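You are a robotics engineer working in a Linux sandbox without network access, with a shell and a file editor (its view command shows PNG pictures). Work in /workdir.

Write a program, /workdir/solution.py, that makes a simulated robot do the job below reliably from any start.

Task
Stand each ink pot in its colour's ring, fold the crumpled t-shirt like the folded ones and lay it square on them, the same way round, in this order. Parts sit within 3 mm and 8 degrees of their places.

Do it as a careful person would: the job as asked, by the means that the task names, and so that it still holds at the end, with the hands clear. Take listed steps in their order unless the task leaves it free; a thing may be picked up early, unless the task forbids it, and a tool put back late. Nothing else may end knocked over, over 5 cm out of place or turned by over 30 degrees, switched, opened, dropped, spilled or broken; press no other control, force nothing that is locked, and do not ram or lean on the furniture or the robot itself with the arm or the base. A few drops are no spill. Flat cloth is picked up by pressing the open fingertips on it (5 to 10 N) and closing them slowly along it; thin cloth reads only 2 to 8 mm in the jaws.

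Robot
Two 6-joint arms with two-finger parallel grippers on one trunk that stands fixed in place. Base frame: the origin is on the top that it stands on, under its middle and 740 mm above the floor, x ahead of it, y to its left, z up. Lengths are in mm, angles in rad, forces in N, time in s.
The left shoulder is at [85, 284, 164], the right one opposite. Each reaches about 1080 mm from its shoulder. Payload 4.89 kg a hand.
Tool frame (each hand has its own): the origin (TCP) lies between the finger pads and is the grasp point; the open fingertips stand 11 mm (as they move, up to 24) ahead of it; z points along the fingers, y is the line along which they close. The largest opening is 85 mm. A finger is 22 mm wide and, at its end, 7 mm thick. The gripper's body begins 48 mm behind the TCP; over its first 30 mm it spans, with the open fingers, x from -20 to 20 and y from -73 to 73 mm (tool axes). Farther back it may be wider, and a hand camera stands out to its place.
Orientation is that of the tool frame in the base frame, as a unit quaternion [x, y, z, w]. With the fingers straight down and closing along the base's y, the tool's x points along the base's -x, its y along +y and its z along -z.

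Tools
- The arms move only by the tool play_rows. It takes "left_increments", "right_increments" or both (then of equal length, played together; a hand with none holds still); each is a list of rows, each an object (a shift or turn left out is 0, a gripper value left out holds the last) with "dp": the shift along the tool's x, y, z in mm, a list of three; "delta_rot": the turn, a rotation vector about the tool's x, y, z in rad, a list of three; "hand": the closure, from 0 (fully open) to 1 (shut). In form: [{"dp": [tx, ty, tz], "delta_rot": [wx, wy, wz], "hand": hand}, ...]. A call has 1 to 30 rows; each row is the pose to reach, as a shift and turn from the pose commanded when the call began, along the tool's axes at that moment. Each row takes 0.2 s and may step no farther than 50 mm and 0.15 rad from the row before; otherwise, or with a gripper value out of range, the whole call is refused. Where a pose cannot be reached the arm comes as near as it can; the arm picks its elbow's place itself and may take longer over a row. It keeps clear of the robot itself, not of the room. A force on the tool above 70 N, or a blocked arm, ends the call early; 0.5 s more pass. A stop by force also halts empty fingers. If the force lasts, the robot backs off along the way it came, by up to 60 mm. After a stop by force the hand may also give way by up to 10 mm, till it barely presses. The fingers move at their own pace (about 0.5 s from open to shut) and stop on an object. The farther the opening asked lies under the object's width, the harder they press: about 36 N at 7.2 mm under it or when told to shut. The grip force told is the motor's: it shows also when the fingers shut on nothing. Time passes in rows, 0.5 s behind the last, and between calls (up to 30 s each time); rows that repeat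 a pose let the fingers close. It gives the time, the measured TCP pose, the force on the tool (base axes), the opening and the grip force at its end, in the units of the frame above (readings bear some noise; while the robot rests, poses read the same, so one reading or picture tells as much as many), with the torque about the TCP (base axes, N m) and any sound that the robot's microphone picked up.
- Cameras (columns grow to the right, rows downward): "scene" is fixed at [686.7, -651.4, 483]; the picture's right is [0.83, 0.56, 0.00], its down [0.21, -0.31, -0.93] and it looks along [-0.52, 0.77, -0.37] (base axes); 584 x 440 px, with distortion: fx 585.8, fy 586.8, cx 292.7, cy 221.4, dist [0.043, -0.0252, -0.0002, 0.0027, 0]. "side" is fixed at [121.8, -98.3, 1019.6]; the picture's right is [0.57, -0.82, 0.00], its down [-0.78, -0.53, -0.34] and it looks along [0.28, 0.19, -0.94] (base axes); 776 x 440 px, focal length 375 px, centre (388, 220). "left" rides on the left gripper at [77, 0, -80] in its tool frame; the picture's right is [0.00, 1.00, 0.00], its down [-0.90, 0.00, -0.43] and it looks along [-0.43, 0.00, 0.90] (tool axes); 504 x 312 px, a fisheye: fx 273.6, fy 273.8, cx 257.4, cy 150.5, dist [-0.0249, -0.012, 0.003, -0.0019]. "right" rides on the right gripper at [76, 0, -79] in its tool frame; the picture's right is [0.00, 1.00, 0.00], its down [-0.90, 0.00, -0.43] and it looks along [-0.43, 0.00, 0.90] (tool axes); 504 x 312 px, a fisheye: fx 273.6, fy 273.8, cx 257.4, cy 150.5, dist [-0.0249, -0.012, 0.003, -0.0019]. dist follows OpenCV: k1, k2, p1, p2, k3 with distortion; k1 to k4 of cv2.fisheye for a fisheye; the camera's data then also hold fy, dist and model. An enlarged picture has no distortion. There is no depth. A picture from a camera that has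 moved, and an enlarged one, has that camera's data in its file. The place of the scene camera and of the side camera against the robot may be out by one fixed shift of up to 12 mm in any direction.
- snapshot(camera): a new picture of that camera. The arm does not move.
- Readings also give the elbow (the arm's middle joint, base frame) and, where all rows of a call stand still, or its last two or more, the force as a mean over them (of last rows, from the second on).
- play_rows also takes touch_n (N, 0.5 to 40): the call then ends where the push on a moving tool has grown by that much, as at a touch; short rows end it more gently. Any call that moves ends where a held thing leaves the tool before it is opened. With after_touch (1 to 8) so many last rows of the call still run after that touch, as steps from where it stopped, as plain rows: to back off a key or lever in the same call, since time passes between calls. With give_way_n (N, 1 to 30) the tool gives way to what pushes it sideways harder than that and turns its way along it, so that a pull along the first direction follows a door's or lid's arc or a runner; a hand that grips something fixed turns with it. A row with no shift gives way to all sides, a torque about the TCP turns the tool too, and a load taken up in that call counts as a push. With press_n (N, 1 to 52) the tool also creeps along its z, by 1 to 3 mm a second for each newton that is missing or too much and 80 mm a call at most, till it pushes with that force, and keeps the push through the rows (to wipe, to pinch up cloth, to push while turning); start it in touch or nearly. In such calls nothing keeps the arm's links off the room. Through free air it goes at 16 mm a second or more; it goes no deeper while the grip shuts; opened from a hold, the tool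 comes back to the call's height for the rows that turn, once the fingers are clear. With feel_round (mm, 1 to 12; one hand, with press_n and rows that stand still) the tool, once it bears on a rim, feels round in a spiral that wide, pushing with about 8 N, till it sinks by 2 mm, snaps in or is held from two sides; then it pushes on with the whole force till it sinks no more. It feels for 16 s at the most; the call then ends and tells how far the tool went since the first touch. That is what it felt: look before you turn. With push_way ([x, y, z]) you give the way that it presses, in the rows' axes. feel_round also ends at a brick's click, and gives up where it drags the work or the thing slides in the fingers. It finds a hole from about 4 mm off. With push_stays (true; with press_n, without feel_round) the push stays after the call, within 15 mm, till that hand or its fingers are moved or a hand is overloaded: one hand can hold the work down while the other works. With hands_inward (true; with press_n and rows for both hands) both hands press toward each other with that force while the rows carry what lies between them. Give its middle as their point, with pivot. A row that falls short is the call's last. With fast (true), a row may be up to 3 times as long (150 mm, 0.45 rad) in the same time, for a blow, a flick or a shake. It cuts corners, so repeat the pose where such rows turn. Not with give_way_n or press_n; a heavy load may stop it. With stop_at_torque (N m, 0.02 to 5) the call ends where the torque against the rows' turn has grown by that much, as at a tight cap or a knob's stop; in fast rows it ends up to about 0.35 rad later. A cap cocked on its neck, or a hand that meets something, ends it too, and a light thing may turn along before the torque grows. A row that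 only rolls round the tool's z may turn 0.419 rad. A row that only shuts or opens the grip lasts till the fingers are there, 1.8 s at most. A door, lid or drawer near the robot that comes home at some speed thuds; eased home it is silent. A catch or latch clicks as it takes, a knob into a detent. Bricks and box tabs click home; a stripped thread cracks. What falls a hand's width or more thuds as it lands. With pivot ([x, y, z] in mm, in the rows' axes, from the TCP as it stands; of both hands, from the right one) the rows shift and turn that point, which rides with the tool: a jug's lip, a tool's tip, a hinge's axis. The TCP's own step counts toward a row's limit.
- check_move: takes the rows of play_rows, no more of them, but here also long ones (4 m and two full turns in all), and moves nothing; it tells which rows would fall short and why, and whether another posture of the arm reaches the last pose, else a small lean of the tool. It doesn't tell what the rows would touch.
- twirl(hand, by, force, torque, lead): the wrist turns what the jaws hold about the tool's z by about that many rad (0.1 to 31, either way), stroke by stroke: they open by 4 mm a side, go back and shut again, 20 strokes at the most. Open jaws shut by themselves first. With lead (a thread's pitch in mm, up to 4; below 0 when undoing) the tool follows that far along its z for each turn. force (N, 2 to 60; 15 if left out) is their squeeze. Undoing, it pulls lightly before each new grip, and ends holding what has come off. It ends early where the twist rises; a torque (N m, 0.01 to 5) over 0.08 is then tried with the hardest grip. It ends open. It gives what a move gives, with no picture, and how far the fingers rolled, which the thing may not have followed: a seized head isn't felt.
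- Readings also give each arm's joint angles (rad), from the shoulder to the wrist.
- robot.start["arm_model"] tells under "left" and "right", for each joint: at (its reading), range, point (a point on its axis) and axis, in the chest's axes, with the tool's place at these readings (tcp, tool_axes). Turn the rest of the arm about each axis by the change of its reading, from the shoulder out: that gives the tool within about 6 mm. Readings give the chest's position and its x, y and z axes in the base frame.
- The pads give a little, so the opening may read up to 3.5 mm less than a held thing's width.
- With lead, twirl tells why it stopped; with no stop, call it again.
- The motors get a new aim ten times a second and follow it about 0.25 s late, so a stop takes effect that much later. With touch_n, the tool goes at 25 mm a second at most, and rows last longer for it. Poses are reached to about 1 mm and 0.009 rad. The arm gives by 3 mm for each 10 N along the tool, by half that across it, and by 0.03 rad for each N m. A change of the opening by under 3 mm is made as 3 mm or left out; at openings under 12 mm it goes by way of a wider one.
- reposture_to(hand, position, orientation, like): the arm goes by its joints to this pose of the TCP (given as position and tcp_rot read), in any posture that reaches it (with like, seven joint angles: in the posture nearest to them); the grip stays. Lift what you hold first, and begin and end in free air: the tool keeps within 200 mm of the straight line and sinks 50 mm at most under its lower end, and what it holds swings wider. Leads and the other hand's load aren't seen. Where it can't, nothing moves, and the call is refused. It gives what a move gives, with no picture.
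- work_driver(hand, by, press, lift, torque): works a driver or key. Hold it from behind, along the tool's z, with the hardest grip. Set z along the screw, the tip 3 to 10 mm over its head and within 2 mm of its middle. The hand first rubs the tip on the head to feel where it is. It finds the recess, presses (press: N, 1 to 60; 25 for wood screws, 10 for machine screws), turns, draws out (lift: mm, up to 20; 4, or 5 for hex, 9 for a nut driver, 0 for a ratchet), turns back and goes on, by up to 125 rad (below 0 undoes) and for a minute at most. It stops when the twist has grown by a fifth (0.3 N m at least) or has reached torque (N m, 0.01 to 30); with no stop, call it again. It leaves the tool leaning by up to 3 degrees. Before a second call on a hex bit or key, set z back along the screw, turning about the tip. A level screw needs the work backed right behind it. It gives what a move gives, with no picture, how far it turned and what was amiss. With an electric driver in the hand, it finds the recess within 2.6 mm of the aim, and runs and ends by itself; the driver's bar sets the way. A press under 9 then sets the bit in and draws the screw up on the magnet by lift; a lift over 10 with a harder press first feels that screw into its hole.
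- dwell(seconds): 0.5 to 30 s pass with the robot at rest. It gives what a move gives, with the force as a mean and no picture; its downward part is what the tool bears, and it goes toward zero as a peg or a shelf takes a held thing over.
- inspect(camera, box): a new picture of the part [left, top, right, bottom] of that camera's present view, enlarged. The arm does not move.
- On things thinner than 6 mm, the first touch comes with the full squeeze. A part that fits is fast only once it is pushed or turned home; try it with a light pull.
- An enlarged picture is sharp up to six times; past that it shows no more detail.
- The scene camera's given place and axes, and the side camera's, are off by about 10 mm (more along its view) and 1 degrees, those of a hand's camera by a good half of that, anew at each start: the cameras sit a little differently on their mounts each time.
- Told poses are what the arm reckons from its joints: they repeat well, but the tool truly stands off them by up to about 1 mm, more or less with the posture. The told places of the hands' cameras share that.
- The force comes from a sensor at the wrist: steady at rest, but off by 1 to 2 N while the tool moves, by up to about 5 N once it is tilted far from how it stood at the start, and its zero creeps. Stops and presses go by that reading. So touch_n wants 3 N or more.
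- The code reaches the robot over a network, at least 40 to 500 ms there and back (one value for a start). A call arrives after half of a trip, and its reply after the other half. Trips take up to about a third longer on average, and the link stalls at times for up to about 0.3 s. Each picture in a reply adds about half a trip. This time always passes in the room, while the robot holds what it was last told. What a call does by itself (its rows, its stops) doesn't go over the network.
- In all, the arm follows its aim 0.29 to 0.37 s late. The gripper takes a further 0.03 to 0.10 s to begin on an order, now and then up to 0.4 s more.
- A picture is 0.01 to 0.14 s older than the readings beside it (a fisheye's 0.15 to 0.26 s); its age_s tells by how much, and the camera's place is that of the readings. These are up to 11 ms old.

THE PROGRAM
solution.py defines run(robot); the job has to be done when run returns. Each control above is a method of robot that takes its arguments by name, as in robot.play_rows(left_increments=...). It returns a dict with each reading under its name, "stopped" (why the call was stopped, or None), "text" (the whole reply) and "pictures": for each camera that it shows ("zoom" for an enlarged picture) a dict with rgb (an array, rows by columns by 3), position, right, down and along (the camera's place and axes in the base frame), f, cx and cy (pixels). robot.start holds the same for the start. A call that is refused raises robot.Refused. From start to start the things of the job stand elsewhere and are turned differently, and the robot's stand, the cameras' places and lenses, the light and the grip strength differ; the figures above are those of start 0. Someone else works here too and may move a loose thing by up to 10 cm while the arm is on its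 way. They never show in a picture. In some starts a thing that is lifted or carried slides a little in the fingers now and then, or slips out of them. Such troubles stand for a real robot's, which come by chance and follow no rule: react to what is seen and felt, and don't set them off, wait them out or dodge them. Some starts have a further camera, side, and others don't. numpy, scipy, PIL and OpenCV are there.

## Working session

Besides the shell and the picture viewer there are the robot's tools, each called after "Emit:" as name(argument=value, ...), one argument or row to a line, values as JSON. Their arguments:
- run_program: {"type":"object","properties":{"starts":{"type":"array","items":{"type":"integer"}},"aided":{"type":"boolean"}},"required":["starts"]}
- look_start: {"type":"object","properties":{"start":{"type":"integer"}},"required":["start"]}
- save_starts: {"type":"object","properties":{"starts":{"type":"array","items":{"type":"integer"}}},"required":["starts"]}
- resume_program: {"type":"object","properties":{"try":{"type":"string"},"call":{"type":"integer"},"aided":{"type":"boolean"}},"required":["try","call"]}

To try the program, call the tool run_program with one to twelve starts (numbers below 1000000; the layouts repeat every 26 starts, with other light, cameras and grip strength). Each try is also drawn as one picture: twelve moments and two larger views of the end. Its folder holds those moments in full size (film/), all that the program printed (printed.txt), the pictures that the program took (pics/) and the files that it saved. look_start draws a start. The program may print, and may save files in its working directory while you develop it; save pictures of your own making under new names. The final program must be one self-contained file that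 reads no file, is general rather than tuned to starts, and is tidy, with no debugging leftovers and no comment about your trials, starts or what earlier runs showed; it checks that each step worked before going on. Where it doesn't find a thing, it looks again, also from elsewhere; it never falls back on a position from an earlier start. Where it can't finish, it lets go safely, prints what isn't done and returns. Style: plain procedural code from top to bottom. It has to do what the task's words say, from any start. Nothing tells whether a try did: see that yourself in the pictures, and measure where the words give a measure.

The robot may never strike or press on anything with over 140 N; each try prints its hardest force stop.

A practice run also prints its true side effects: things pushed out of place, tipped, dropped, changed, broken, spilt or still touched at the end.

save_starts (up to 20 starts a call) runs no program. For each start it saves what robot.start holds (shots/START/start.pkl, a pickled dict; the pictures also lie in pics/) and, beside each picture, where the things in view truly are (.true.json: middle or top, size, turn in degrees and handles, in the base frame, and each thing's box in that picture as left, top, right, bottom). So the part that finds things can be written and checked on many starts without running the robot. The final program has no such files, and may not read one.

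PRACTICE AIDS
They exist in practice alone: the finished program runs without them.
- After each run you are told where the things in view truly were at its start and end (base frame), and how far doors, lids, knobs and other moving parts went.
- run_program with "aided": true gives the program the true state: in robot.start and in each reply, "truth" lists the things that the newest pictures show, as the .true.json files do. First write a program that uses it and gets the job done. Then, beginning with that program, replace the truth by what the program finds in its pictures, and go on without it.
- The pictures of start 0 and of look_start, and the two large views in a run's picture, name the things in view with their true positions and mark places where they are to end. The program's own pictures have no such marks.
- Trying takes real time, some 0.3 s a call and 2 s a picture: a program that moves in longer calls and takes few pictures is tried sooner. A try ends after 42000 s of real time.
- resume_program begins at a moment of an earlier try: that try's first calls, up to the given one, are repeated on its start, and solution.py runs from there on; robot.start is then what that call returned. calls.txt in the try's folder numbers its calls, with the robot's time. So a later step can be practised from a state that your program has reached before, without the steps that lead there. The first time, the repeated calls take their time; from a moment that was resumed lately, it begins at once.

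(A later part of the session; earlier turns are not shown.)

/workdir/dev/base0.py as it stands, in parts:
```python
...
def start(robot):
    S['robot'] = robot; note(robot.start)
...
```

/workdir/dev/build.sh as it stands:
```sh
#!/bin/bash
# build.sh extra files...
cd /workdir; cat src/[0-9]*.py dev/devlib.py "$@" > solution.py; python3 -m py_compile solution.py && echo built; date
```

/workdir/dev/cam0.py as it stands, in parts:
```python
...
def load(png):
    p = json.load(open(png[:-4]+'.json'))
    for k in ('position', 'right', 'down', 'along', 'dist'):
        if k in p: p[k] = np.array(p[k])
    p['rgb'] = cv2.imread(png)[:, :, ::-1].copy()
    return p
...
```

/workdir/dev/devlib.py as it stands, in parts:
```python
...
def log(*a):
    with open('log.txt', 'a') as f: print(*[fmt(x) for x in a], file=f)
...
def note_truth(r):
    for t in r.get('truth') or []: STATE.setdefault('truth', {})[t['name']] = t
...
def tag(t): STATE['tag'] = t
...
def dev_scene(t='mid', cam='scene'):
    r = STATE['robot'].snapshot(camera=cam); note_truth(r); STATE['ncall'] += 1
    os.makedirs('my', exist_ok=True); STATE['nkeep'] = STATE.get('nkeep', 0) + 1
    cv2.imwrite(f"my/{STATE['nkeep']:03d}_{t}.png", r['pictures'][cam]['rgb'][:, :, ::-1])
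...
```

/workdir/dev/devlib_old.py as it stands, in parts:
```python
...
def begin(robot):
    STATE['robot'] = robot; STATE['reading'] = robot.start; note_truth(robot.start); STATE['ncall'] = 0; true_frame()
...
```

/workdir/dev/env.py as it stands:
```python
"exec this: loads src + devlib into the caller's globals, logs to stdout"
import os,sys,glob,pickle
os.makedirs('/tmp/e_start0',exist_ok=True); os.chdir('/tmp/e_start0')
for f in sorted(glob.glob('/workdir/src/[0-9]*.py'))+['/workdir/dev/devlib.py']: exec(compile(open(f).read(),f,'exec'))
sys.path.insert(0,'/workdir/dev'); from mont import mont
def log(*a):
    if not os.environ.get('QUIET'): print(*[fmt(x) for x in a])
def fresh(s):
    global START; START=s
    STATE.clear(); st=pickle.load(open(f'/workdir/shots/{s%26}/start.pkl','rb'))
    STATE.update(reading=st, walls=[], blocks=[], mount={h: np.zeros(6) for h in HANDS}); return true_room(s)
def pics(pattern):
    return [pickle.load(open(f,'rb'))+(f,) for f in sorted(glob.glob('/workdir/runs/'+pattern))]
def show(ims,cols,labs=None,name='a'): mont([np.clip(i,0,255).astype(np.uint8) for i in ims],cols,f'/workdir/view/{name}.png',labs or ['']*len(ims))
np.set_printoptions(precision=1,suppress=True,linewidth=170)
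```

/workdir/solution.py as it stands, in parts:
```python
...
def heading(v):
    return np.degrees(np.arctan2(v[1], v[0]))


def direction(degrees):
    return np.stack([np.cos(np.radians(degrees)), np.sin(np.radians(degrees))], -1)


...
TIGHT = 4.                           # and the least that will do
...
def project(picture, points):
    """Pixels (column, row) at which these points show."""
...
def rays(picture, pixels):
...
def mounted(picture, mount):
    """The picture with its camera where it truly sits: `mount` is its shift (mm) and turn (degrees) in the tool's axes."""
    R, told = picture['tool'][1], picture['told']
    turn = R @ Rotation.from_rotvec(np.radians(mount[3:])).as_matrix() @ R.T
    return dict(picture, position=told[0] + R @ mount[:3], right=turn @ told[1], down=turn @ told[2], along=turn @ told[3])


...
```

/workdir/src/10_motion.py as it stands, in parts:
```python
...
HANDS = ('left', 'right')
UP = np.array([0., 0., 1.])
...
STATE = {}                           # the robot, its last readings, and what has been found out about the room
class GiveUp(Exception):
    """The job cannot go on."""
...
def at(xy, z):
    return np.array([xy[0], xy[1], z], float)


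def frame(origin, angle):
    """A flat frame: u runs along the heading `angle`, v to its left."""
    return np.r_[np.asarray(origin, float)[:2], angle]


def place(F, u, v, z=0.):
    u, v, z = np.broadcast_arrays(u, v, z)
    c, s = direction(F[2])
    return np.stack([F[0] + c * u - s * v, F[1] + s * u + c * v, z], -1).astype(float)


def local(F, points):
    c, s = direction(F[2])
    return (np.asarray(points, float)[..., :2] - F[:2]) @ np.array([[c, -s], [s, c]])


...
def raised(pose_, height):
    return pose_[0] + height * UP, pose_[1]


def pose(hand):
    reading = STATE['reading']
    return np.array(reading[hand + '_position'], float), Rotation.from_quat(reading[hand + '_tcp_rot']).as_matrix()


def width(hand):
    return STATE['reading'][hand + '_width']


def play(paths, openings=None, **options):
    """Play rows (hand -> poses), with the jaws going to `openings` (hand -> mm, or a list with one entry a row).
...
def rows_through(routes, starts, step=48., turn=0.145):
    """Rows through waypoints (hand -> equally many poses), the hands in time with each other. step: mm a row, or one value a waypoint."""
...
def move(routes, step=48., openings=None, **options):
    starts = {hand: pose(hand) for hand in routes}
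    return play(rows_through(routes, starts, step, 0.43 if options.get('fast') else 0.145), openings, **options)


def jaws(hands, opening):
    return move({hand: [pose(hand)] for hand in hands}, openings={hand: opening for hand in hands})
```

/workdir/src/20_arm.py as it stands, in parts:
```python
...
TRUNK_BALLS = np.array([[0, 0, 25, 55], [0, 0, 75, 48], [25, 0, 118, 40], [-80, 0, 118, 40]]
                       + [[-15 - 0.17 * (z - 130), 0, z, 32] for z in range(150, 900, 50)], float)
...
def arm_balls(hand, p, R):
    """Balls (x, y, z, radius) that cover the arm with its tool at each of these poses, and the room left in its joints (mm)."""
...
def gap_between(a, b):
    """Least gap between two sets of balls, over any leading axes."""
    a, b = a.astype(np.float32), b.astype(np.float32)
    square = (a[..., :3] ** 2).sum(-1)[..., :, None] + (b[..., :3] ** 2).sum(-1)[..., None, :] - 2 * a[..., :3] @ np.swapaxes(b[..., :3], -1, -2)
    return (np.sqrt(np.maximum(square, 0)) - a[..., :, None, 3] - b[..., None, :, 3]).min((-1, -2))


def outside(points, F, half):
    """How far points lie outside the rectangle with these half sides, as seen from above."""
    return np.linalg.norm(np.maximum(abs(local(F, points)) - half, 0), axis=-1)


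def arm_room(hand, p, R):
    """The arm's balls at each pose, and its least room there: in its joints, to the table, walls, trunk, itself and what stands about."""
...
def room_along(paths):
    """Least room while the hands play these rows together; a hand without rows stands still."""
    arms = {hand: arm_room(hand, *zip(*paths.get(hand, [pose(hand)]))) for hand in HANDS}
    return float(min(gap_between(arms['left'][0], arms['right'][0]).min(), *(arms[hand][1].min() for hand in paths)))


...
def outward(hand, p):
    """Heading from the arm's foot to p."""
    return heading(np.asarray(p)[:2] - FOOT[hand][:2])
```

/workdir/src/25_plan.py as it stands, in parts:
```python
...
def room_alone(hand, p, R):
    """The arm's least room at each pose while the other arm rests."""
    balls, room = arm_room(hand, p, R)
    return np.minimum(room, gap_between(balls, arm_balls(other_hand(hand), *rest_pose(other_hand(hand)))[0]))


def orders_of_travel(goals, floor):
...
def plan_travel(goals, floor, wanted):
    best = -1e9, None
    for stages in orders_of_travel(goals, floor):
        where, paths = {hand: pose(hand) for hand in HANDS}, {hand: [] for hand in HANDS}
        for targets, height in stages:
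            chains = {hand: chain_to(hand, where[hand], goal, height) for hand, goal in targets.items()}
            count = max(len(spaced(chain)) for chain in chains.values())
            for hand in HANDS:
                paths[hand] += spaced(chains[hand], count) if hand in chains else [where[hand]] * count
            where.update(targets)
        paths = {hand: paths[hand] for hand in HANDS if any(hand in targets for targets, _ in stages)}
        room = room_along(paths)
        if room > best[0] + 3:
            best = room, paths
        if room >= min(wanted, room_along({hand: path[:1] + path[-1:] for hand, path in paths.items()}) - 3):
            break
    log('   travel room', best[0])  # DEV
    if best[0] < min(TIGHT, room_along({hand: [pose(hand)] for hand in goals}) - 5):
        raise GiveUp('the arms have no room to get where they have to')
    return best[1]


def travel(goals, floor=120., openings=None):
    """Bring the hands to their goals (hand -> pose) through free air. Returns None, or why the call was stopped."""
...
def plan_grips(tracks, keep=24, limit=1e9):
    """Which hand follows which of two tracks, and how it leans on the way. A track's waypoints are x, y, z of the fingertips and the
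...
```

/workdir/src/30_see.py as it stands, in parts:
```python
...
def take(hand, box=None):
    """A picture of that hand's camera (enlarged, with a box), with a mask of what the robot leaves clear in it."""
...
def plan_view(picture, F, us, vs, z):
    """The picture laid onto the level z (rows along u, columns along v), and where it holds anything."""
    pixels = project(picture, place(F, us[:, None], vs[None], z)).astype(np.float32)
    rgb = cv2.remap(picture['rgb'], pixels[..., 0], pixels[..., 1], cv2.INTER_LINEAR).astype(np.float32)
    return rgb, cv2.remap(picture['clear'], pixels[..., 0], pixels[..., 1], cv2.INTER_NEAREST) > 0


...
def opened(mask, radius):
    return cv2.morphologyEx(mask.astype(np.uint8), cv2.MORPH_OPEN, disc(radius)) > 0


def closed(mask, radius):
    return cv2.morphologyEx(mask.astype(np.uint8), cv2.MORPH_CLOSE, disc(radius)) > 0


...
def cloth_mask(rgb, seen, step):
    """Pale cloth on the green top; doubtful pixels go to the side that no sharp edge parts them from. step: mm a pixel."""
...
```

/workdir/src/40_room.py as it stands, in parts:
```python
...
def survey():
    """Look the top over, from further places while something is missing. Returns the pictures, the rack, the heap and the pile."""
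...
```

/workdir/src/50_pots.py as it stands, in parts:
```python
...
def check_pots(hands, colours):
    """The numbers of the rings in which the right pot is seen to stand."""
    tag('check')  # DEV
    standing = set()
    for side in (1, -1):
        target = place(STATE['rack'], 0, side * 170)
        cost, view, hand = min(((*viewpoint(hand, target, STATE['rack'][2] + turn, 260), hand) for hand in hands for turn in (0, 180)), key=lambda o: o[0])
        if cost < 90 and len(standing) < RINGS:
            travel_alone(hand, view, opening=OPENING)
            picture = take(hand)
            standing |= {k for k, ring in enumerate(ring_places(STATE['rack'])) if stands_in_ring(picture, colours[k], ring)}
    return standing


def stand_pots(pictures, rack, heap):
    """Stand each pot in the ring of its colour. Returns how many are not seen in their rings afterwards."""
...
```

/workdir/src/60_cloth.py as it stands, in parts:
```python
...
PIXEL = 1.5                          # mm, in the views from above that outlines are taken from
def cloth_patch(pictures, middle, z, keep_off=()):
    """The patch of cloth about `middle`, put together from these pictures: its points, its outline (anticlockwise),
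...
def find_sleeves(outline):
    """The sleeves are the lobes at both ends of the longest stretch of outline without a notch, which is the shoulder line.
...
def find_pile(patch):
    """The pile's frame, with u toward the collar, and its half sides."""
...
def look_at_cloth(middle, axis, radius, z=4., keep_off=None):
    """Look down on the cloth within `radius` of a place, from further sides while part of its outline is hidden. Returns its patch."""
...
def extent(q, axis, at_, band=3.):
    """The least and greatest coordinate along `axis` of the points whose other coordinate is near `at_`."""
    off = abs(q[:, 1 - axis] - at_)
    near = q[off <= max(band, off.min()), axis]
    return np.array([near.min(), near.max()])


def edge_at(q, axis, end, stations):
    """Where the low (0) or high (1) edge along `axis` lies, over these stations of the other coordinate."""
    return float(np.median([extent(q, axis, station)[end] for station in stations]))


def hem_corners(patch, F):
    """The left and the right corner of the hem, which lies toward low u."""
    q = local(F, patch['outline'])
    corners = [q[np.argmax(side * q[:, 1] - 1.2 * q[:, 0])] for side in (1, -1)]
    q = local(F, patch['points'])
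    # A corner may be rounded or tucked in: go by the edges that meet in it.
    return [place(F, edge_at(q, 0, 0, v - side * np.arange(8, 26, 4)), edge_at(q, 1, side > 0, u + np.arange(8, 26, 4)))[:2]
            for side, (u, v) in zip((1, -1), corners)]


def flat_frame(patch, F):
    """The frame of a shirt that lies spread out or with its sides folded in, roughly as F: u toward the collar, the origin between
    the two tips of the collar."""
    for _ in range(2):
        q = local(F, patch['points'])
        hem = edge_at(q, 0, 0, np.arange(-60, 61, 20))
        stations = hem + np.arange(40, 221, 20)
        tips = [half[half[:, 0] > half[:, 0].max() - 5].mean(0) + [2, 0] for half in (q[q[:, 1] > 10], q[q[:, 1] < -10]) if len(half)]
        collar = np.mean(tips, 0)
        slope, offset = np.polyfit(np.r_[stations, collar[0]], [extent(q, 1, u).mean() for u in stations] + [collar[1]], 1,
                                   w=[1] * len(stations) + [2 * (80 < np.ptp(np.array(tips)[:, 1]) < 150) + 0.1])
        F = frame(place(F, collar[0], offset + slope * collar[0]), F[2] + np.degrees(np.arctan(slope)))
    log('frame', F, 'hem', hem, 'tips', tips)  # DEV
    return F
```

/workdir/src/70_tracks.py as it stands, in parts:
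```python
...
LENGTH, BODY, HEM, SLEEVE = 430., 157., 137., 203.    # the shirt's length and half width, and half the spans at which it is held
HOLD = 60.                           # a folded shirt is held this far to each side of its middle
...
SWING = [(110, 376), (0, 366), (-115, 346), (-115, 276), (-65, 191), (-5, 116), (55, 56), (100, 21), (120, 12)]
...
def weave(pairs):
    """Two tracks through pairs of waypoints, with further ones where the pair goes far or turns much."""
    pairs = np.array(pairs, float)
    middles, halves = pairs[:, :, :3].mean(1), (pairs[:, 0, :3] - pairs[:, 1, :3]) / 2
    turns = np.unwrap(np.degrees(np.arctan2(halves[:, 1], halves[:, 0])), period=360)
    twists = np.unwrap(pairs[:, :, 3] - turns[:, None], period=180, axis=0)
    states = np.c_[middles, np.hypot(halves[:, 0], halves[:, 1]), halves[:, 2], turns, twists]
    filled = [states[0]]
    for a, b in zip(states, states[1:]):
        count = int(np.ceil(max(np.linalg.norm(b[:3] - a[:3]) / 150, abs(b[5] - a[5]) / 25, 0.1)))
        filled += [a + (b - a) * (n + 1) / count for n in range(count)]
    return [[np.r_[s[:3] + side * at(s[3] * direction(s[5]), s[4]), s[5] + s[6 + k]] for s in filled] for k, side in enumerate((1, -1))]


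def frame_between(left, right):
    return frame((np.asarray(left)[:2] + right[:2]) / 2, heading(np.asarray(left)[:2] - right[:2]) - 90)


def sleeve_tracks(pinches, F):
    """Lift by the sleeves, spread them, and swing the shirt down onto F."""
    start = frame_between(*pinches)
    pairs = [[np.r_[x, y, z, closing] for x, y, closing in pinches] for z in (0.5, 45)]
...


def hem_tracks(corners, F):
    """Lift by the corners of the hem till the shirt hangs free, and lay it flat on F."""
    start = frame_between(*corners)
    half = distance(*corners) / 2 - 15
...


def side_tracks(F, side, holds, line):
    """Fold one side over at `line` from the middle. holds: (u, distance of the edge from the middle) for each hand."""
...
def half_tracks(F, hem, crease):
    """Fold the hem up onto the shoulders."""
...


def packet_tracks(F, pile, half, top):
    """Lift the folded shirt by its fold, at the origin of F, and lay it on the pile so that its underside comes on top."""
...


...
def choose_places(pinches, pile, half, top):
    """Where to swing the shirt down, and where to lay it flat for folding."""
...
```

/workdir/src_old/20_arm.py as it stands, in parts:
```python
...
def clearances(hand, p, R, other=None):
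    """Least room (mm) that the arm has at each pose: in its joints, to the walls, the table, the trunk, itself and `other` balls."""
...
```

```bash
cd /workdir; python3 - <<'E'
s=open('src/60_cloth.py').read()
a=s.index("def flat_frame")
s=s[:a]+'''def collar_tips(q):
    """The two points, left and right of the neck, at which the shirt reaches farthest along u."""
    halves = [q[side * q[:, 1] >= min(10, (side * q[:, 1]).max())] for side in (1, -1)]
    return np.array([half[half[:, 0] > half[:, 0].max() - 5].mean(0) + [2, 0] for half in halves])


def shirt_frame(patch, F, edges=(0, 1)):
    """The frame of a shirt that lies at full length, roughly as F: u toward the collar, the origin between its tips.
    edges: which of the right (0) and left (1) edge to go by. Also returns the u of the hem."""
    for _ in range(2):
        q = local(F, patch['points'])
        hem, tips = edge_at(q, 0, 0, np.arange(-60, 61, 20)), collar_tips(q)
        collar = tips.mean(0)
        stations = hem + np.arange(40, 221, 20)
        middles = [extent(q, 1, u)[list(edges)].mean() for u in stations]
        trust = (len(edges) == 2) * (0.1 + 2 * (80 < tips[0, 1] - tips[1, 1] < 150))
        slope, offset = np.polyfit(np.r_[stations, collar[0]], middles + [collar[1]], 1, w=[1] * len(stations) + [trust])
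        F = frame(place(F, collar[0], offset + slope * collar[0] if trust else collar[1]), F[2] + np.degrees(np.arctan(slope)))
    log('frame', F, 'hem', hem - collar[0], 'tips', tips, 'edges', [extent(q, 1, u) for u in collar[0] - np.array([40, 100, 200, 300, 390])])  # DEV
    return F, hem - collar[0]


def side_holds(patch, F, side, line):
    """Where to take one side of the spread shirt: at the hem and at the sleeve, each as u and the edge's distance from the middle."""
    q = local(F, patch['points']) * [1, side]
    flap = q[q[:, 1] > min(line + 10, q[:, 1].max() - 10)]
    sleeve = flap[flap[:, 0] >= min(-200, flap[:, 0].max())]
    stations = flap[:, 0].min() + 20, sleeve[np.argmax(sleeve @ [0.3, 1]), 0] - 18
    return [(u, extent(q, 1, u, 7)[1]) for u in stations]


def has_moved(hand, patch, spot):
    """Whether the cloth about this spot now lies otherwise than its patch says, as the hand's camera sees it from close by."""
    offsets = np.arange(-90, 90, PIXEL)
    rgb, seen = plan_view(take(hand), frame(spot, 0), offsets, offsets, 5.)
    cells = np.round((patch['points'] - spot[:2] + 90) / PIXEL).astype(int)
    was = np.zeros(seen.shape, bool)
    was[tuple(cells[((cells >= 0) & (cells < len(offsets))).all(1)].T)] = True
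    near = ndimage.binary_erosion(seen, iterations=4) & (np.hypot(offsets[:, None], offsets) < 60)
    differs = opened(near & (cloth_mask(rgb, seen, PIXEL) != closed(was, 1)), 9 / PIXEL)
    log('   moved?', differs.sum() * PIXEL ** 2, 'of', near.sum() * PIXEL ** 2)  # DEV
    return differs.sum() > 0.2 * near.sum()
'''
open('src/60_cloth.py','w').write(s)
E
cat > src/80_shirt.py <<'E'


# ---------------------------------------------------------------- handling the shirt

PILE_TOP = 42.


def holds_cloth(hand):
    return width(hand) > 0.8


def pinch(tracks, patch, opening, press=None):
    """Pinch the cloth where the two tracks begin. Thin edges are taken by height; a stack is pressed with `press` N, so that all
    of its plies come. Returns hand -> poses along the tracks, or None if the cloth is not held."""
    cost, plan = plan_grips(tracks)
    log('plan', cost, plan and {h: [np.r_[p, 57 * R[:2, 2]].round().astype(int).tolist() for p, R in (v[0], v[-1])] for h, v in plan.items()})  # DEV
    if plan is None or room_along(rows_through(plan, {hand: poses[0] for hand, poses in plan.items()})) < TIGHT:
        raise GiveUp('the arms have no room to work the t-shirt where it lies')
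    grips = {hand: poses[0] for hand, poses in plan.items()}
    if travel({hand: raised(grip, 50) for hand, grip in grips.items()}, 100, dict.fromkeys(HANDS, opening)):
        return None
    if has_moved('left', patch, grips['left'][0]) and STATE.get('strict'):
        return None
    for deeper in (0., 1.5):
        if press:
            move({hand: [raised(grip, 12)] for hand, grip in grips.items()}, 25)
            play({hand: [pose(hand)] * 5 for hand in grips}, {hand: [None] * 4 + [0] for hand in grips}, press_n=press + deeper)
        else:
            play({hand: [raised(grip, z - deeper) for z in (25, 10, 5, 0, 1.5)] for hand, grip in grips.items()}, {hand: [None] * 4 + [0] for hand in grips})
        grips = {hand: grip for hand, grip in grips.items() if not holds_cloth(hand)}
        if not grips:
            return plan
        move({hand: [raised(grip, 30)] for hand, grip in grips.items()}, openings=dict.fromkeys(grips, opening + 8))
    let_go(opening)
    return None


def follow(plan, part, step=45., **options):
    """Carry the cloth along part of a plan. Returns whether both hands got there and still hold it."""
    why = move({hand: poses[part] for hand, poses in plan.items()}, step, **options)
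    return not why and all(holds_cloth(hand) for hand in HANDS)


def let_go(opening=38.):
    jaws(HANDS, opening)
    move({hand: [raised(pose(hand), 35)] for hand in HANDS})


def set_down():
    """After a mishap: lower whatever is still held onto the table, and let go of it."""
    for hand in filter(holds_cloth, HANDS):
        move({hand: [(at(pose(hand)[0], min(pose(hand)[0][2], 110)), pose(hand)[1])]}, 40)
    let_go()


def swing_down(patch, pinches, F):
    """Take the heap by its sleeves, and swing it down face down with the hem in the open."""
    plan = pinch(sleeve_tracks(pinches, F), patch, 48)
    if plan is None:
        return False
    swing = len(SWING) - 1
    done = follow(plan, slice(1, -swing))
    dev_scene('hang')  # DEV
    done = done and follow(plan, slice(-swing, None), 149, fast=True)
    let_go(45) if done else set_down()
    return done


def lay_flat(patch, F, flat):
    plan = pinch(hem_tracks(hem_corners(patch, F), flat), patch, 34)
    if plan is None:
        return False
    done = follow(plan, slice(1, None))
    let_go(40) if done else set_down()
    return done


def fold(tracks, patch, opening, step, press=None):
    plan = pinch(tracks, patch, opening, press)
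    if plan is None:
        return False
    done = follow(plan, slice(1, None), step)
    let_go(opening) if done else set_down()
    return done


def look_at_pile(near):
    tag('pile')  # DEV
    patch = look_at_cloth(near, outward('left', near), 165, PILE_TOP - 4, keep_off=[])
    return find_pile(patch)


def look_at_shirt(F, u, radius):
    return look_at_cloth(place(F, u, 0), F[2], radius)


def fold_shirt(heap, pile):
    pile, half = look_at_pile(pile)
    STATE['blocks'] = [(STATE['rack'], RACK_HALF, POT_TOP + SEAT), (pile, half, PILE_TOP)]
    tag('heap')  # DEV
    patch = look_at_cloth(heap, outward('left', heap), 190, 8.)
    pinches = find_sleeves(patch['outline'])
    if pinches is None:
        raise GiveUp('the sleeves of the t-shirt were not found')
    swung, flat = choose_places(pinches, pile, half, PILE_TOP)
    dev_keep(swung=swung, flat=flat, pile=pile, half=half)  # DEV
    if not swing_down(patch, pinches, swung):
        raise GiveUp('swing')
    tag('swung')  # DEV
    patch = look_at_shirt(swung, 0, 250)
    if not lay_flat(patch, swung, flat):
        raise GiveUp('lay')
    tag('flat')  # DEV
    patch = look_at_shirt(flat, 0, 255)
    F, hem = shirt_frame(patch, flat)
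    for side, edges in ((1, (1,)), (-1, (0, 1))):
        holds = side_holds(patch, F, side, half[1])
        log('holds', holds)  # DEV
        if not fold(side_tracks(F, side, holds, half[1]), patch, 34, 30):
            raise GiveUp('side')
        tag('side')  # DEV
        patch = look_at_shirt(F, -LENGTH / 2, 255)
        F, hem = shirt_frame(patch, F, edges)
    dev_keep(F=F, hem=hem, patch=patch)  # DEV
    if not fold(half_tracks(F, hem, -2 * half[0]), patch, 38, 40, 7):
        raise GiveUp('half')
    tag('packet')  # DEV
    patch = look_at_cloth(place(F, -half[0], 0), F[2], 170, 12.)
    q = local(F, patch['points'])
    log('packet', q.min(0), q.max(0))  # DEV
    creases = [place(F, edge_at(q, 0, 0, side * np.arange(40, 75, 5)), side * HOLD + extent(q, 1, q[:, 0].min() + 40, 20).mean()) for side in (1, -1)]
    dev_keep(F=F, patch=patch, creases=creases)  # DEV
    if not fold(packet_tracks(frame_between(*creases), pile, half, PILE_TOP), patch, 48, 40, 7):
        raise GiveUp('packet')
    tag('end')  # DEV
    patch = look_at_cloth(pile, pile[2], 175, PILE_TOP + 8, keep_off=[])
    q = local(pile, patch['points'])
    log('end', q.min(0), q.max(0), half)  # DEV
E
cat > src/90_run.py <<'E'


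# ---------------------------------------------------------------- the job

def run(robot):
    STATE.update(robot=robot, reading=robot.start, walls=[(np.array([-1., 0.]), 165.)], blocks=[], edges=[],
                 mount={hand: np.zeros(6) for hand in HANDS})
    note_truth(robot.start)  # DEV
    try:
        pictures, rack, heap, pile = survey()
        patch = cloth_patch(pictures, heap, 10.)
        missing = stand_pots(pictures, rack, patch['outline'][::8] if patch else np.zeros((0, 2)))
        log('POTS MISSING', missing)  # DEV
        fold_shirt(heap, pile)
    except GiveUp as reason:
        log('GAVE UP', str(reason))  # DEV
        print('Not done:', reason)
E
cat >> dev/devlib.py <<'E'
def dev_keep(**kw):
    K = STATE.setdefault('kept', {}); K.update(kw)
    pickle.dump((dict(K), {k: v for k, v in STATE.items() if k in ('walls', 'blocks', 'edges', 'mount', 'rack', 'ncall', 'nkeep')}), open(f"keep{STATE['ncall']}.pkl", 'wb')); log('KEPT at call', STATE['ncall'])
E
python3 - <<'E'
s=open('/workdir/src/70_tracks.py').read()
s=s.replace("""    filled = [states[0]]
    for a, b in zip(states, states[1:]):""","""    filled = [states[0]]
    for a, b in zip(states, states[1:]):""")
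print([ (round(((a[0]-b[0])**2+(a[1]-b[1])**2)**.5)) for a,b in zip(eval(s.split('SWING = ')[1].split('\n')[0]),eval(s.split('SWING = ')[1].split('\n')[0])[1:])])
E
cat dev/fake.py | head -3; dev/build.sh
```

```text
[110, 117, 70, 99, 96, 85, 57, 22]
"""Kinematic stand-in for the robot: checks row limits and reports low clearances; pictures are the start's."""
import pickle, json, sys, os, numpy as np, copy
from scipy.spatial.transform import Rotation
built
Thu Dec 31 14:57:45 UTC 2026
```

```bash
cd /workdir; cat > /tmp/h.py <<'E'
exec(open('/workdir/dev/env.py').read())
s=0;T=fresh(s); m,racks=pickle.load(open(f'/workdir/runs/029_start{s}/mount.pkl','rb')); STATE['edges']=[]
p,r,t,f=pics(f'029_start{s}/my/*heap.pkl')[0]; t=t['crumpled cream t-shirt']; c=np.array(t['centre'][:2]); oc=np.array(t['own_corners']); a=heading(oc[3]-oc[2])
np.save('/workdir/dev/heap.npy',local(frame(c,a),cloth_patch([mounted(p,m['left'])],c,8)['outline'][::3]))
E
python3 /tmp/h.py; cat > dev/fake.py <<'E'
"""Kinematic stand-in for the robot with drawn pictures: checks row limits and reports low clearances."""
import pickle, json, sys, os, numpy as np, cv2, time
from scipy.spatial.transform import Rotation
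COL = dict(black=(45, 45, 45), teal=(25, 150, 160), green=(70, 160, 50), orange=(235, 130, 50), red=(200, 30, 25))
class Refused(Exception): pass
class Fake:
    Refused = Refused
    def __init__(s, n, M):
        s.M = M; s.start = pickle.load(open(f'/workdir/shots/{n%26}/start.pkl', 'rb')); T = {}; globals().update({k: M[k] for k in 'place frame local direction heading project rays at'.split()})
        for c in s.start['pictures']:
            for t in json.load(open(f'/workdir/shots/{n%26}/pics/000_{c}.true.json'))['things']: T[t['name']] = t
        s.start['truth'] = list(T.values()); s.r = {k: v for k, v in s.start.items() if k != 'pictures'}; s.T = M['table_frame'](n); s.r['stopped'] = None; s.r['text'] = ''
        s.pots = {c: at(T[c + ' ink pot']['centre'] if c + ' ink pot' in T else place(s.T, 250 + 50 * k, -60), 0) for k, c in enumerate(COL)}; s.held = {}; s.stage = 0; s.cloth = set()
        t = T.get('crumpled cream t-shirt'); oc = t and np.array(t['own_corners'])
        s.shirt = place(frame(t['centre'], heading(oc[3] - oc[2])) if t else frame(place(s.T, 307, 216), s.T[2] - 65), *np.load('/workdir/dev/heap.npy').T, 8)
    def pose(s, h): return np.array(s.r[h + '_position']), Rotation.from_quat(s.r[h + '_tcp_rot']).as_matrix()
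    def shape(s, F, half_l, half_r, z=4): s.shirt = place(F, *np.array(half_l + [(u, -v) for u, v in half_r[::-1]], float).T, z)
    def release(s):
        tips = [s.pose(h)[0] + 24 * s.pose(h)[1][:, 2] for h in ('left', 'right')]; s.stage += 1; K = s.M['STATE']['kept']
        full = [(-430, 0), (-430, 150), (-170, 157), (-130, 198), (-70, 190), (-12, 90), (0, 57), (-12, 0)]; strip = [(-430, 0), (-430, 91), (-12, 91), (0, 57), (-12, 0)]; pk = [(-219, 0), (-219, 91)] + strip[2:]
        F = frame(place(K['flat'], 215, 0), K['flat'][2])
        if s.stage == 1: s.shape(K['swung'], *[[(-140, 0), (-140, 150), (60, 160), (100, 215), (135, 210), (135, 0)]] * 2)
        if s.stage in (2, 3, 4, 5): s.shape(F, *[(full, full), (strip, full), (strip, strip), (pk, pk)][s.stage - 2])
        if s.stage == 6: s.shape(frame(place(K['pile'], 110, 0), K['pile'][2]), pk, pk, 52)
    def play_rows(s, left_increments=None, right_increments=None, **o):
        M = s.M; r = s.r = dict(s.r); lim = 3 if o.get('fast') else 1; P = {}; r['stopped'] = None; had = len(s.cloth)
        for h, rows in (('left', left_increments), ('right', right_increments)):
            if not rows: continue
            p0, R0 = s.pose(h); P[h] = [(p0, R0)]
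            assert len(rows) <= 30
            for w in rows:
                p, R = p0 + R0 @ w['dp'], R0 @ Rotation.from_rotvec(w['delta_rot']).as_matrix()
                assert np.linalg.norm(p - P[h][-1][0]) <= 50*lim and M['angle_between'](R, P[h][-1][1]) <= .15*lim, 'step'
                if h in s.held and p[2] < 47 and o.get('touch_n'): p[2] = 47; r['stopped'] = 'touch'
                P[h].append((p, R))
                if h in s.held: s.pots[s.held[h]] = p - [0, 0, 42]
                if 'hand' in w:
                    r[h+'_width'] = 85*(1-w['hand']); near = [c for c, q in s.pots.items() if np.linalg.norm(q + [0, 0, 42] - p) < 8]
                    if w['hand'] < 1: s.held.pop(h, 0); s.cloth.discard(h)
                    elif near: s.held[h] = near[0]; r[h+'_width'] = 31.6
                    else: s.cloth.add(h); r[h+'_width'] = 2.8
            r[h+'_position'] = p.tolist(); r[h+'_tcp_rot'] = Rotation.from_matrix(R).as_quat().tolist()
        if had and not s.cloth: s.release()
        n = max(map(len, P.values())); keep = M['STATE']['walls']; M['true_room'](); room = M['room_along']({h: P[h][1:] for h in P}); M['STATE']['walls'] = keep
        if room < 8: print('   LOW', M['START'], 'call', M['STATE'].get('ncall', 0)+1, round(room), M['STATE'].get('tag'))
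        r['time_s'] = round(r['time_s'] + .2*(n-1) + .7, 1)
        return r
    def draw(s, pic, w, h):
        k = 2; big = dict(pic, f=pic['f'] * k, fy=pic.get('fy', pic['f']) * k, cx=pic['cx'] * k + .5, cy=pic['cy'] * k + .5); e = pic['position']
        d = rays(big, np.dstack(np.meshgrid(np.arange(w * k), np.arange(h * k)))); q = local(s.T, e + d * (-e[2] / np.minimum(d[..., 2:], -1e-3)))
        im = np.zeros((h * k, w * k, 3), np.uint8); im[:] = (105, 130, 115); im[q[..., 0] > 570] = (170, 125, 85); im[(q[..., 0] < -235) | (q[..., 1] > 825)] = (175, 175, 180)
        def fill(P, c, hull=False):
            if ((P - e) @ pic['along']).min() < 5: return
            P = np.vstack([np.linspace(a, b, 6) for a, b in zip(P, np.roll(P, -1, 0))]); px = np.round(project(big, P) * 16).astype(np.int32)
            cv2.fillPoly(im, [cv2.convexHull(px) if hull else px], c, shift=4)
        circle = lambda p, r, z: place(frame(p, 0), *(r * direction(np.arange(0, 360, 10))).T, z)
        fill(place(s.T, [237, 517, 517, 237], [-207, -207, -143, -143], 19), (235, 210, 165))
        for n, c in enumerate(COL.values()): fill(circle(place(s.T, 269 + 54 * n, -175), 23.7, 19), c); fill(circle(place(s.T, 269 + 54 * n, -175), 17.5, 19), (150, 110, 70))
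        fill(place(frame(place(s.T, 362, 615), s.T[2] + 181), [-110, -110, 98, 110, 98, 110, 98], [-91, 91, 91, 57, 0, -57, -91], 40), (215, 208, 195)); fill(circle(place(s.T, 402, 615), 10, 42), (200, 60, 60))
        fill(s.shirt, (218, 211, 198))
        for c, p in sorted(s.pots.items(), key=lambda t: -np.linalg.norm(t[1] - e)):
            fill(np.vstack([circle(p, 16, 19 if 4 < p[2] < 19 else p[2]), circle(p, 15.3, p[2] + 49)]), tuple(int(.8 * v) for v in COL[c]), True); fill(circle(p, 15.3, p[2] + 49), COL[c])
        return dict(pic, rgb=cv2.resize(im, (w, h), interpolation=cv2.INTER_AREA))
    def camera(s, h):
        p, R = s.pose(h); a = np.radians(25.5)
        return dict(s.start['pictures'][h], position=p + R @ [77, 0, -80], right=R[:, 1], down=R @ [-np.cos(a), 0, -np.sin(a)], along=R @ [-np.sin(a), 0, np.cos(a)])
    def snapshot(s, camera): return {'pictures': {camera: s.draw(s.camera(camera), 504, 312) if camera in ('left', 'right') else s.start['pictures']['scene']}}
    def inspect(s, camera, box):
        c = s.camera(camera); assert 0 <= box[0] < box[2] <= 504 and 0 <= box[1] < box[3] <= 312
        a = rays(c, np.array([box[0] + box[2], box[1] + box[3]]) / 2); dn = np.cross(a, c['right']); dn /= np.linalg.norm(dn)
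        return {'pictures': {'zoom': s.draw(dict(position=c['position'], along=a, down=dn, right=np.cross(dn, a), cx=252, cy=252, f=252 / np.tan((box[2] - box[0]) / 2 / c['f'])), 504, 504)}}
if __name__ == '__main__':
    for n in map(int, sys.argv[1:]):
        d = f'/tmp/fake_start{n}'; os.system(f'rm -rf {d}; mkdir -p {d}'); os.chdir(d); t0 = time.time()
        M = {}; exec(compile(open('/workdir/solution.py').read(), 'solution.py', 'exec'), M); f = Fake(n, M)
        M['run'](f); print(n, 'time', f.r['time_s'], 'stage', f.stage, 'cpu', round(time.time() - t0), flush=True)
E
python3 dev/fake.py 0; grep -v "^  #\|round\|travel room\|   frame\|pic my" /tmp/fake_start0/log.txt | cut -c1-220
```

```text
Not done: the arms have no room to get where they have to
0 time 130.3 stage 0 cpu 27
rack [1.0, [368.0, -176.0, 0.0]]
patches [[-0.8, 312.6, 216.6, np.True_, 406.2], [-0.8, 352.5, 624.6, np.False_, 397.4]]
edges [[0.0, 568.0], [90.0, 820.0]] walls [[180.0, 165.0], [90.0, 820.0]]
rack [1.0, [368.0, -176.0, 0.0]]
patches [[-0.8, 312.6, 216.6, np.True_, 406.2], [-0.9, 365.0, 614.6, np.True_, 445.0]]
edges [[0.0, 568.0], [90.0, 820.0]] walls [[180.0, 165.0], [90.0, 820.0]]
mount right [0.0, 0.0, -0.0] [0.1, -0.0, 0.0] rms x10 0.2 [5, 5, 4]
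mount left [0.0, 0.0, -0.0] [-0.0, 0.0, -0.0] rms x10 0.1 [5, 4, 4]
colours x10 [[0.0, 0.0], [-10.0, 0.5], [-5.9, -8.1], [5.5, -8.3], [10.0, -0.8]] pots {0: [357.0, -81.9], 1: [393.0, 12.1], 2: [318.0, -2.0], 3: [256.9, -73.9], 4: [502.1, -11.9]}
pot plan [[1.8, 'r'], [37.8, 'r'], [37.8, 'r'], [28.3, 'l'], [64.3, 'l'], [64.3, 'l']]
pot 4 [502.1, -12.0] truth [-0.1, -0.0]
pot 4 [502.1, -12.0] truth [-0.1, -0.0]
ring 4 [485.0, -175.0] expected [485.0, -175.0]
pot plan [[2.8, 'r'], [43.7, 'r'], [38.8, 'r'], [29.7, 'l'], [65.7, 'l'], [65.7, 'l']]
pot 3 [257.1, -74.0] truth [-0.1, -0.0]
pot 3 [257.1, -73.9] truth [-0.1, -0.1]
ring 3 [431.0, -175.0] expected [431.0, -175.0]
pot plan [[993.0, 'r'], [53.0, 'r'], [39.1, 'r'], [30.4, 'l'], [66.4, 'l'], [66.4, 'l']]
pot 0 [357.1, -82.0] truth [-0.1, -0.0]
pot 0 [357.0, -82.0] truth [-0.0, 0.0]
ring 0 [269.0, -175.0] expected [269.0, -175.0]
pot plan [[37.5, 'r'], [53.6, 'r'], [38.9, 'r'], [29.5, 'l'], [65.5, 'l'], [65.5, 'l']]
pot 1 [393.0, 12.0] truth [-0.0, -0.0]
pot 1 [393.1, 12.0] truth [-0.1, -0.0]
ring 1 [323.0, -175.0] expected [323.0, -175.0]
pot plan [[2.9, 'r'], [38.9, 'r'], [38.9, 'r'], [29.5, 'l'], [65.5, 'l'], [65.5, 'l']]
pot 2 [318.1, -2.0] truth [-0.1, -0.0]
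pot 2 [318.0, -2.0] truth [-0.0, -0.0]
ring 2 [377.0, -175.0] expected [377.0, -175.0]
  in ring? 100.0 [-0.1, -0.1] 100.0
  in ring? 100.0 [0.1, 0.5] 100.0
  in ring? 100.0 [0.0, -0.1] 100.0
  in ring? 100.0 [-0.5, 0.7] 85.0
  in ring? nan [-6.0, -6.0] 0.0
  in ring? 100.0 [-0.0, 0.1] 100.0
  in ring? 100.0 [0.1, -0.5] 100.0
  in ring? 100.0 [-0.0, 0.1] 100.0
  in ring? 100.0 [-0.6, -0.7] 83.3
  in ring? nan [-6.0, -6.0] 0.0
  in ring? 100.0 [-0.1, -0.1] 100.0
  in ring? 100.0 [0.1, 0.5] 100.0
  in ring? 100.0 [0.0, -0.1] 100.0
  in ring? 100.0 [-0.5, 0.7] 85.0
  in ring? nan [-6.0, -6.0] 0.0
  in ring? 100.0 [-0.0, 0.1] 100.0
  in ring? 100.0 [0.1, -0.5] 100.0
  in ring? 100.0 [-0.0, 0.1] 100.0
  in ring? 100.0 [-0.6, -0.7] 83.3
  in ring? nan [-6.0, -6.0] 0.0
POTS MISSING 1
look left 0.0 [396.2, 100.0]
 TRUTH {'centre': [307, 216, 21], 'top_z': 67.0, 'own_corners': [[347, 204, 2], [361, 223, 2], [309, 313, 1], [400, 116, 2]], 'lies_open': 0.3, 'neck': [301, 168, 1]}
pile [362.4, 615.0, 0.9] [220.8, 183.9] scoops [0.6, 8.2] votes x10 -25.6
look left 0.0 [416.0, 100.0]
 TRUTH {'centre': [307, 216, 21], 'top_z': 67.0, 'own_corners': [[347, 204, 2], [361, 223, 2], [309, 313, 1], [400, 116, 2]], 'lies_open': 0.3, 'neck': [301, 168, 1]}
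BEST [269.5, [325.0, 95.0, 20.0]] of 181
BEST [138.8, [415.0, 155.0, 0.0]] of 1145
KEPT at call 98
plan 23.0 {'left': [[300, 320, 26, -8, -5], [535, 358, 36, 0, 0]], 'right': [[376, 111, 24, 0, 0], [535, -48, 36, 0, 0]]}
GAVE UP the arms have no room to get where they have tosolution.py:817: RuntimeWarning: Mean of empty slice.
  log('  in ring?', 100 * like[cap].mean(), middle - ring, 100 * agreed)  # DEV
numpy/_core/_methods.py:144: RuntimeWarning: invalid value encountered in scalar divide
  ret = ret.dtype.type(ret / rcount)
```

```bash
cd /workdir; python3 - <<'E'
s=open('src/50_pots.py').read()
s=s.replace("place(STATE['rack'], 0, side * 170)","place(STATE['rack'], 0, side * 200)").replace("STATE['rack'][2] + turn, 260)","STATE['rack'][2] + turn, 360, 9)")
s=s.replace("100 * like[cap].mean(), middle - ring","100 * like[cap].sum() / max(cap.sum(), 1), middle - ring")
open('src/50_pots.py','w').write(s)
E
tail -5 /tmp/fake_start0/log.txt | cut -c1-250; grep "travel room" /tmp/fake_start0/log.txt | awk '{printf "%s ", $3}'
```

```text
BEST [138.8, [415.0, 155.0, 0.0]] of 1145
KEPT at call 98
plan 23.0 {'left': [[300, 320, 26, -8, -5], [535, 358, 36, 0, 0]], 'right': [[376, 111, 24, 0, 0], [535, -48, 36, 0, 0]]}
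   travel room -10.0
GAVE UP the arms have no room to get where they have to
97.0 59.9 61.7 74.7 78.7 44.0 45.5 33.8 38.8 82.7 23.8 38.2 53.5 35.4 41.0 40.9 47.1 57.7 82.7 82.7 82.7 63.4 71.5 32.1 37.5 82.7 82.7 82.7 82.7 66.5 44.7 -10.0 
```

```bash
cd /workdir; cat >> dev/devlib.py <<'E'
def why_room(paths):
    B = {}
    for h in HANDS:
        p, R = zip(*paths.get(h, [pose(h)])); balls, room = arm_balls(h, p, R); B[h] = balls; m = balls[:, 2:]
        parts = dict(joint=room, table=(m[:, :-1, 2] - m[:, :-1, 3]).min(1) + 5, self=gap_between(balls[:, 15:], balls[:, [0, 1, 2, 6, 7, 8, 9]]), trunk=gap_between(m, TRUNK_BALLS))
        parts.update({f'wall{k}': (l - m[..., :2] @ n - m[..., 3]).min(1) for k, (n, l) in enumerate(STATE['walls'])})
        parts.update({f'block{k}': (np.hypot(outside(m, F, half), np.maximum(m[..., 2] - top, 0)) - m[..., 3]).min(1) + 5 for k, (F, half, top) in enumerate(STATE['blocks'])})
        log('      why', h, len(p), {k: (int(v.min()), int(v.argmin()), p[v.argmin()].round().tolist()) for k, v in parts.items() if v.min() < 15})
    g = gap_between(B['left'], B['right']); log('      why arms', g.min(), int(g.argmin()))
E
sed -i "s|    log('   travel room', best\[0\])  # DEV|    log('   travel room', best[0]); best[0] < 5 and why_room(best[1])  # DEV|" src/25_plan.py; dev/build.sh; python3 dev/fake.py 0;  tail -6 /tmp/fake_start0/log.txt | cut -c1-250; grep -A1 "plan \|POTS" /tmp/fake_start0/log.txt | tail -8 | cut -c1-200
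```

```text
built
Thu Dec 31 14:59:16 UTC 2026
Not done: the arms have no room to get where they have to
0 time 105.7 stage 0 cpu 24
plan 23.0 {'left': [[300, 320, 26, -8, -5], [535, 358, 36, 0, 0]], 'right': [[376, 111, 24, 0, 0], [535, -48, 36, 0, 0]]}
   travel room -10.0
      why left 49 {'wall0': [-10, 47, [315.0, 332.0, 109.0]]}
      why right 49 {}
      why arms 120.9 48
GAVE UP the arms have no room to get where they have to
pot plan [[2.9, 'r'], [38.9, 'r'], [38.9, 'r'], [29.5, 'l'], [65.5, 'l'], [65.5, 'l']]
   travel room 47.1
--
POTS MISSING 0
   travel room 66.5
--
plan 23.0 {'left': [[300, 320, 26, -8, -5], [535, 358, 36, 0, 0]], 'right': [[376, 111, 24, 0, 0], [535, -48, 36, 0, 0]]}
   travel room -10.0
```

```bash
cd /workdir; python3 - <<'E'
s=open('src/25_plan.py').read()
s=s.replace("""        balls, room = arm_room(hand, p, R)
        cost = np.hypot""","""        balls, room = arm_room(hand, p, R)
        if n in (0, len(track) - 1):
            room = np.minimum(room, arm_room(hand, p + 80 * UP, R)[1] + 10)       # the hand comes and goes from above
        cost = np.hypot""")
open('src/25_plan.py','w').write(s)
E
dev/build.sh; cat > dev/fl.sh <<'E'
#!/bin/bash
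# fl.sh logfile: the gist
grep -v "^  #\|round\|travel room\|   frame\|pic my\|in ring\|^pot \|^ring\|TRUTH\|KEPT\|^rack\|^patches" $1 | cut -c1-${W:-200}
E
chmod +x dev/fl.sh; python3 dev/fake.py 0;  dev/fl.sh /tmp/fake_start0/log.txt | tail -32
```

```text
built
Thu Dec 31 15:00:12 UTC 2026
edges [[0.0, 568.0], [90.0, 820.0]] walls [[180.0, 165.0], [90.0, 820.0]]
edges [[0.0, 568.0], [90.0, 820.0]] walls [[180.0, 165.0], [90.0, 820.0]]
mount right [0.0, 0.0, -0.0] [0.1, -0.0, 0.0] rms x10 0.2 [5, 5, 4]
mount left [0.0, 0.0, -0.0] [-0.0, 0.0, -0.0] rms x10 0.1 [5, 4, 4]
colours x10 [[0.0, 0.0], [-10.0, 0.5], [-5.9, -8.1], [5.5, -8.3], [10.0, -0.8]] pots {0: [357.0, -81.9], 1: [393.0, 12.1], 2: [318.0, -2.0], 3: [256.9, -73.9], 4: [502.1, -11.9]}
POTS MISSING 0
look left 0.0 [396.2, 100.0]
pile [362.4, 615.0, 0.9] [220.8, 183.9] scoops [0.6, 8.2] votes x10 -25.6
look left 0.0 [416.0, 100.0]
BEST [319.8, [355.0, 245.0, -100.0]] of 181
BEST [133.9, [340.0, 110.0, -90.0]] of 1189
plan 28.7 {'left': [[303, 322, 27, -17, -10], [543, -10, 36, 0, 0]], 'right': [[376, 111, 24, 0, 0], [143, -10, 35, -15, 0]]}
   moved? 0.0 of 7499.2
look left 2.8 [924.8, 100.0]
numpy/_core/fromnumeric.py:3860: RuntimeWarning: Mean of empty slice.
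  return _methods._mean(a, axis=axis, dtype=dtype,
numpy/_core/_methods.py:144: RuntimeWarning: invalid value encountered in scalar divide
  ret = ret.dtype.type(ret / rcount)
Traceback (most recent call last):
  File "/workdir/dev/fake.py", line 76, in <module>
    M['run'](f); print(n, 'time', f.r['time_s'], 'stage', f.stage, 'cpu', round(time.time() - t0), flush=True)
    ~~~~~~~~^^^
  File "solution.py", line 1445, in run
    fold_shirt(heap, pile)
    ~~~~~~~~~~^^^^^^^^^^^^
  File "solution.py", line 1404, in fold_shirt
    if not lay_flat(patch, swung, flat):
           ~~~~~~~~^^^^^^^^^^^^^^^^^^^^
  File "solution.py", line 1363, in lay_flat
    plan = pinch(hem_tracks(hem_corners(patch, F), flat), patch, 34)
                 ~~~~~~~~~~^^^^^^^^^^^^^^^^^^^^^^^^^^^^^
  File "solution.py", line 1200, in hem_tracks
    return weave(abreast(start, [(14, 0.5)], half, 0) + abreast(start, [(20, 60)], (half + HEM) / 2, 0)
  File "solution.py", line 1180, in weave
    count = int(np.ceil(max(np.linalg.norm(b[:3] - a[:3]) / 150, abs(b[5] - a[5]) / 25, 0.1)))
ValueError: cannot convert float NaN to integer
```

```bash
cd /workdir; sed -i 's/edge_at(q, 1, side > 0, /edge_at(q, 1, (side + 1) \/\/ 2, /' src/60_cloth.py; wc -l src/*.py | tail -12; dev/build.sh; python3 dev/fake.py 0;  dev/fl.sh /tmp/fake_start0/log.txt | tail -26
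```

```text
    5 src/00_head.py
  131 src/10_motion.py
   84 src/20_arm.py
  183 src/25_plan.py
  181 src/30_see.py
  115 src/40_room.py
  300 src/50_pots.py
  154 src/60_cloth.py
  140 src/70_tracks.py
  138 src/80_shirt.py
   17 src/90_run.py
 1448 total
built
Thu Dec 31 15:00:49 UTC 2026
   LOW 0 call 109 2 side
   LOW 0 call 119 -2 side
Not done: the arms have no room to work the t-shirt where it lies
0 time 232.8 stage 5 cpu 28
plan 9.2 {'left': [[476, 236, 24, 0, 0], [524, 413, 38, 0, 0]], 'right': [[204, 236, 24, 0, 0], [257, 454, 39, -7, 16]]}
   moved? 0.0 of 8093.2
look left 1.4 [1352.3, 98.9]
frame [317.0, 35.0, -100.2] hem -428.5 tips [[-0.6, 53.4], [0.6, -53.6]] edges [[-143.7, 142.9], [-194.2, 195.0], [-155.7, 157.0], [-153.7, 153.4], [-151.4, 151.0]]
holds [[-409.1, 150.5], [-89.3, 194.3]]
plan 0.0 {'left': [[524, 414, 24, 0, 0], [465, 424, 38, 0, 0]], 'right': [[510, 91, 24, 0, 0], [368, 117, 38, 0, 0]]}
   moved? 4569.8 of 8104.5
look left 1.4 [1065.3, 100.0]
frame [317.2, 34.5, -99.8] hem -429.2 tips [[0.3, 54.1], [-0.2, -53.5]] edges [[-144.9, 91.8], [-193.5, 92.8], [-155.2, 92.6], [-152.0, 93.1], [-149.5, 93.0]]
holds [[-409.8, 149.2], [-89.7, 192.4]]
plan 22.2 {'left': [[256, 470, 27, -3, -19], [312, 460, 40, -3, -19]], 'right': [[157, 153, 24, 0, 0], [296, 129, 38, 0, 0]]}
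      why left 38 {'wall0': [9, 7, [347.0, 430.0, 235.0]]}
      why right 38 {}
      why arms 2.0 37
   moved? 0.0 of 10811.2
look left 1.4 [777.4, 100.0]
frame [317.5, 34.3, -100.1] hem -429.3 tips [[0.1, 53.9], [-0.1, -54.0]] edges [[-90.4, 91.7], [-91.2, 91.6], [-91.3, 91.0], [-91.3, 91.5], [-91.3, 91.5]]
plan 33.8 {'left': [[459, 416, 29, -30, 5], [393, 72, 50, -19, 3]], 'right': [[324, 440, 29, 10, -2], [259, 96, 50, 19, -3]]}
      why left 51 {}
      why right 51 {}
      why arms -2.4 42
   moved? 0.0 of 4864.5
look left 2.3 [373.8, 100.0]
packet [-216.3, -89.3] [-1.8, 89.6]
plan 69.8 {'left': [[419, 215, 32, -19, 3], [452, 676, 86, 0, 0]], 'right': [[285, 239, 32, 19, -3], [454, 539, 87, -1, 40]]}
GAVE UP the arms have no room to work the t-shirt where it lies
```

```bash
cd /workdir; python3 - <<'E'
s=open('src/80_shirt.py').read()
s=s.replace("""    if plan is None or room_along(""","""    plan and why_room(rows_through(plan, {hand: poses[0] for hand, poses in plan.items()}))  # DEV
    if plan is None or room_along(""")
open('src/80_shirt.py','w').write(s)
E
dev/build.sh; python3 dev/fake.py 0;  dev/fl.sh /tmp/fake_start0/log.txt | grep -A3 "^plan"
```

```text
built
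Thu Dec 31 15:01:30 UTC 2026
   LOW 0 call 109 2 side
   LOW 0 call 119 -2 side
Not done: the arms have no room to work the t-shirt where it lies
0 time 232.8 stage 5 cpu 27
plan 28.7 {'left': [[303, 322, 27, -17, -10], [543, -10, 36, 0, 0]], 'right': [[376, 111, 24, 0, 0], [143, -10, 35, -15, 0]]}
      why left 48 {}
      why right 48 {}
      why arms 23.5 35
--
plan 9.2 {'left': [[476, 236, 24, 0, 0], [524, 413, 38, 0, 0]], 'right': [[204, 236, 24, 0, 0], [257, 454, 39, -7, 16]]}
      why left 33 {}
      why right 33 {}
      why arms 22.8 30
--
plan 0.0 {'left': [[524, 414, 24, 0, 0], [465, 424, 38, 0, 0]], 'right': [[510, 91, 24, 0, 0], [368, 117, 38, 0, 0]]}
      why left 8 {}
      why right 8 {}
      why arms 147.9 7
--
plan 22.2 {'left': [[256, 470, 27, -3, -19], [312, 460, 40, -3, -19]], 'right': [[157, 153, 24, 0, 0], [296, 129, 38, 0, 0]]}
      why left 7 {}
      why right 7 {}
      why arms 41.1 2
--
plan 33.8 {'left': [[459, 416, 29, -30, 5], [393, 72, 50, -19, 3]], 'right': [[324, 440, 29, 10, -2], [259, 96, 50, 19, -3]]}
      why left 13 {}
      why right 13 {}
      why arms 18.8 2
--
plan 69.8 {'left': [[419, 215, 32, -19, 3], [452, 676, 86, 0, 0]], 'right': [[285, 239, 32, 19, -3], [454, 539, 87, -1, 40]]}
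      why left 35 {'wall0': [-11, 17, [332.0, 448.0, 302.0]]}
      why right 35 {}
      why arms 20.4 25
```

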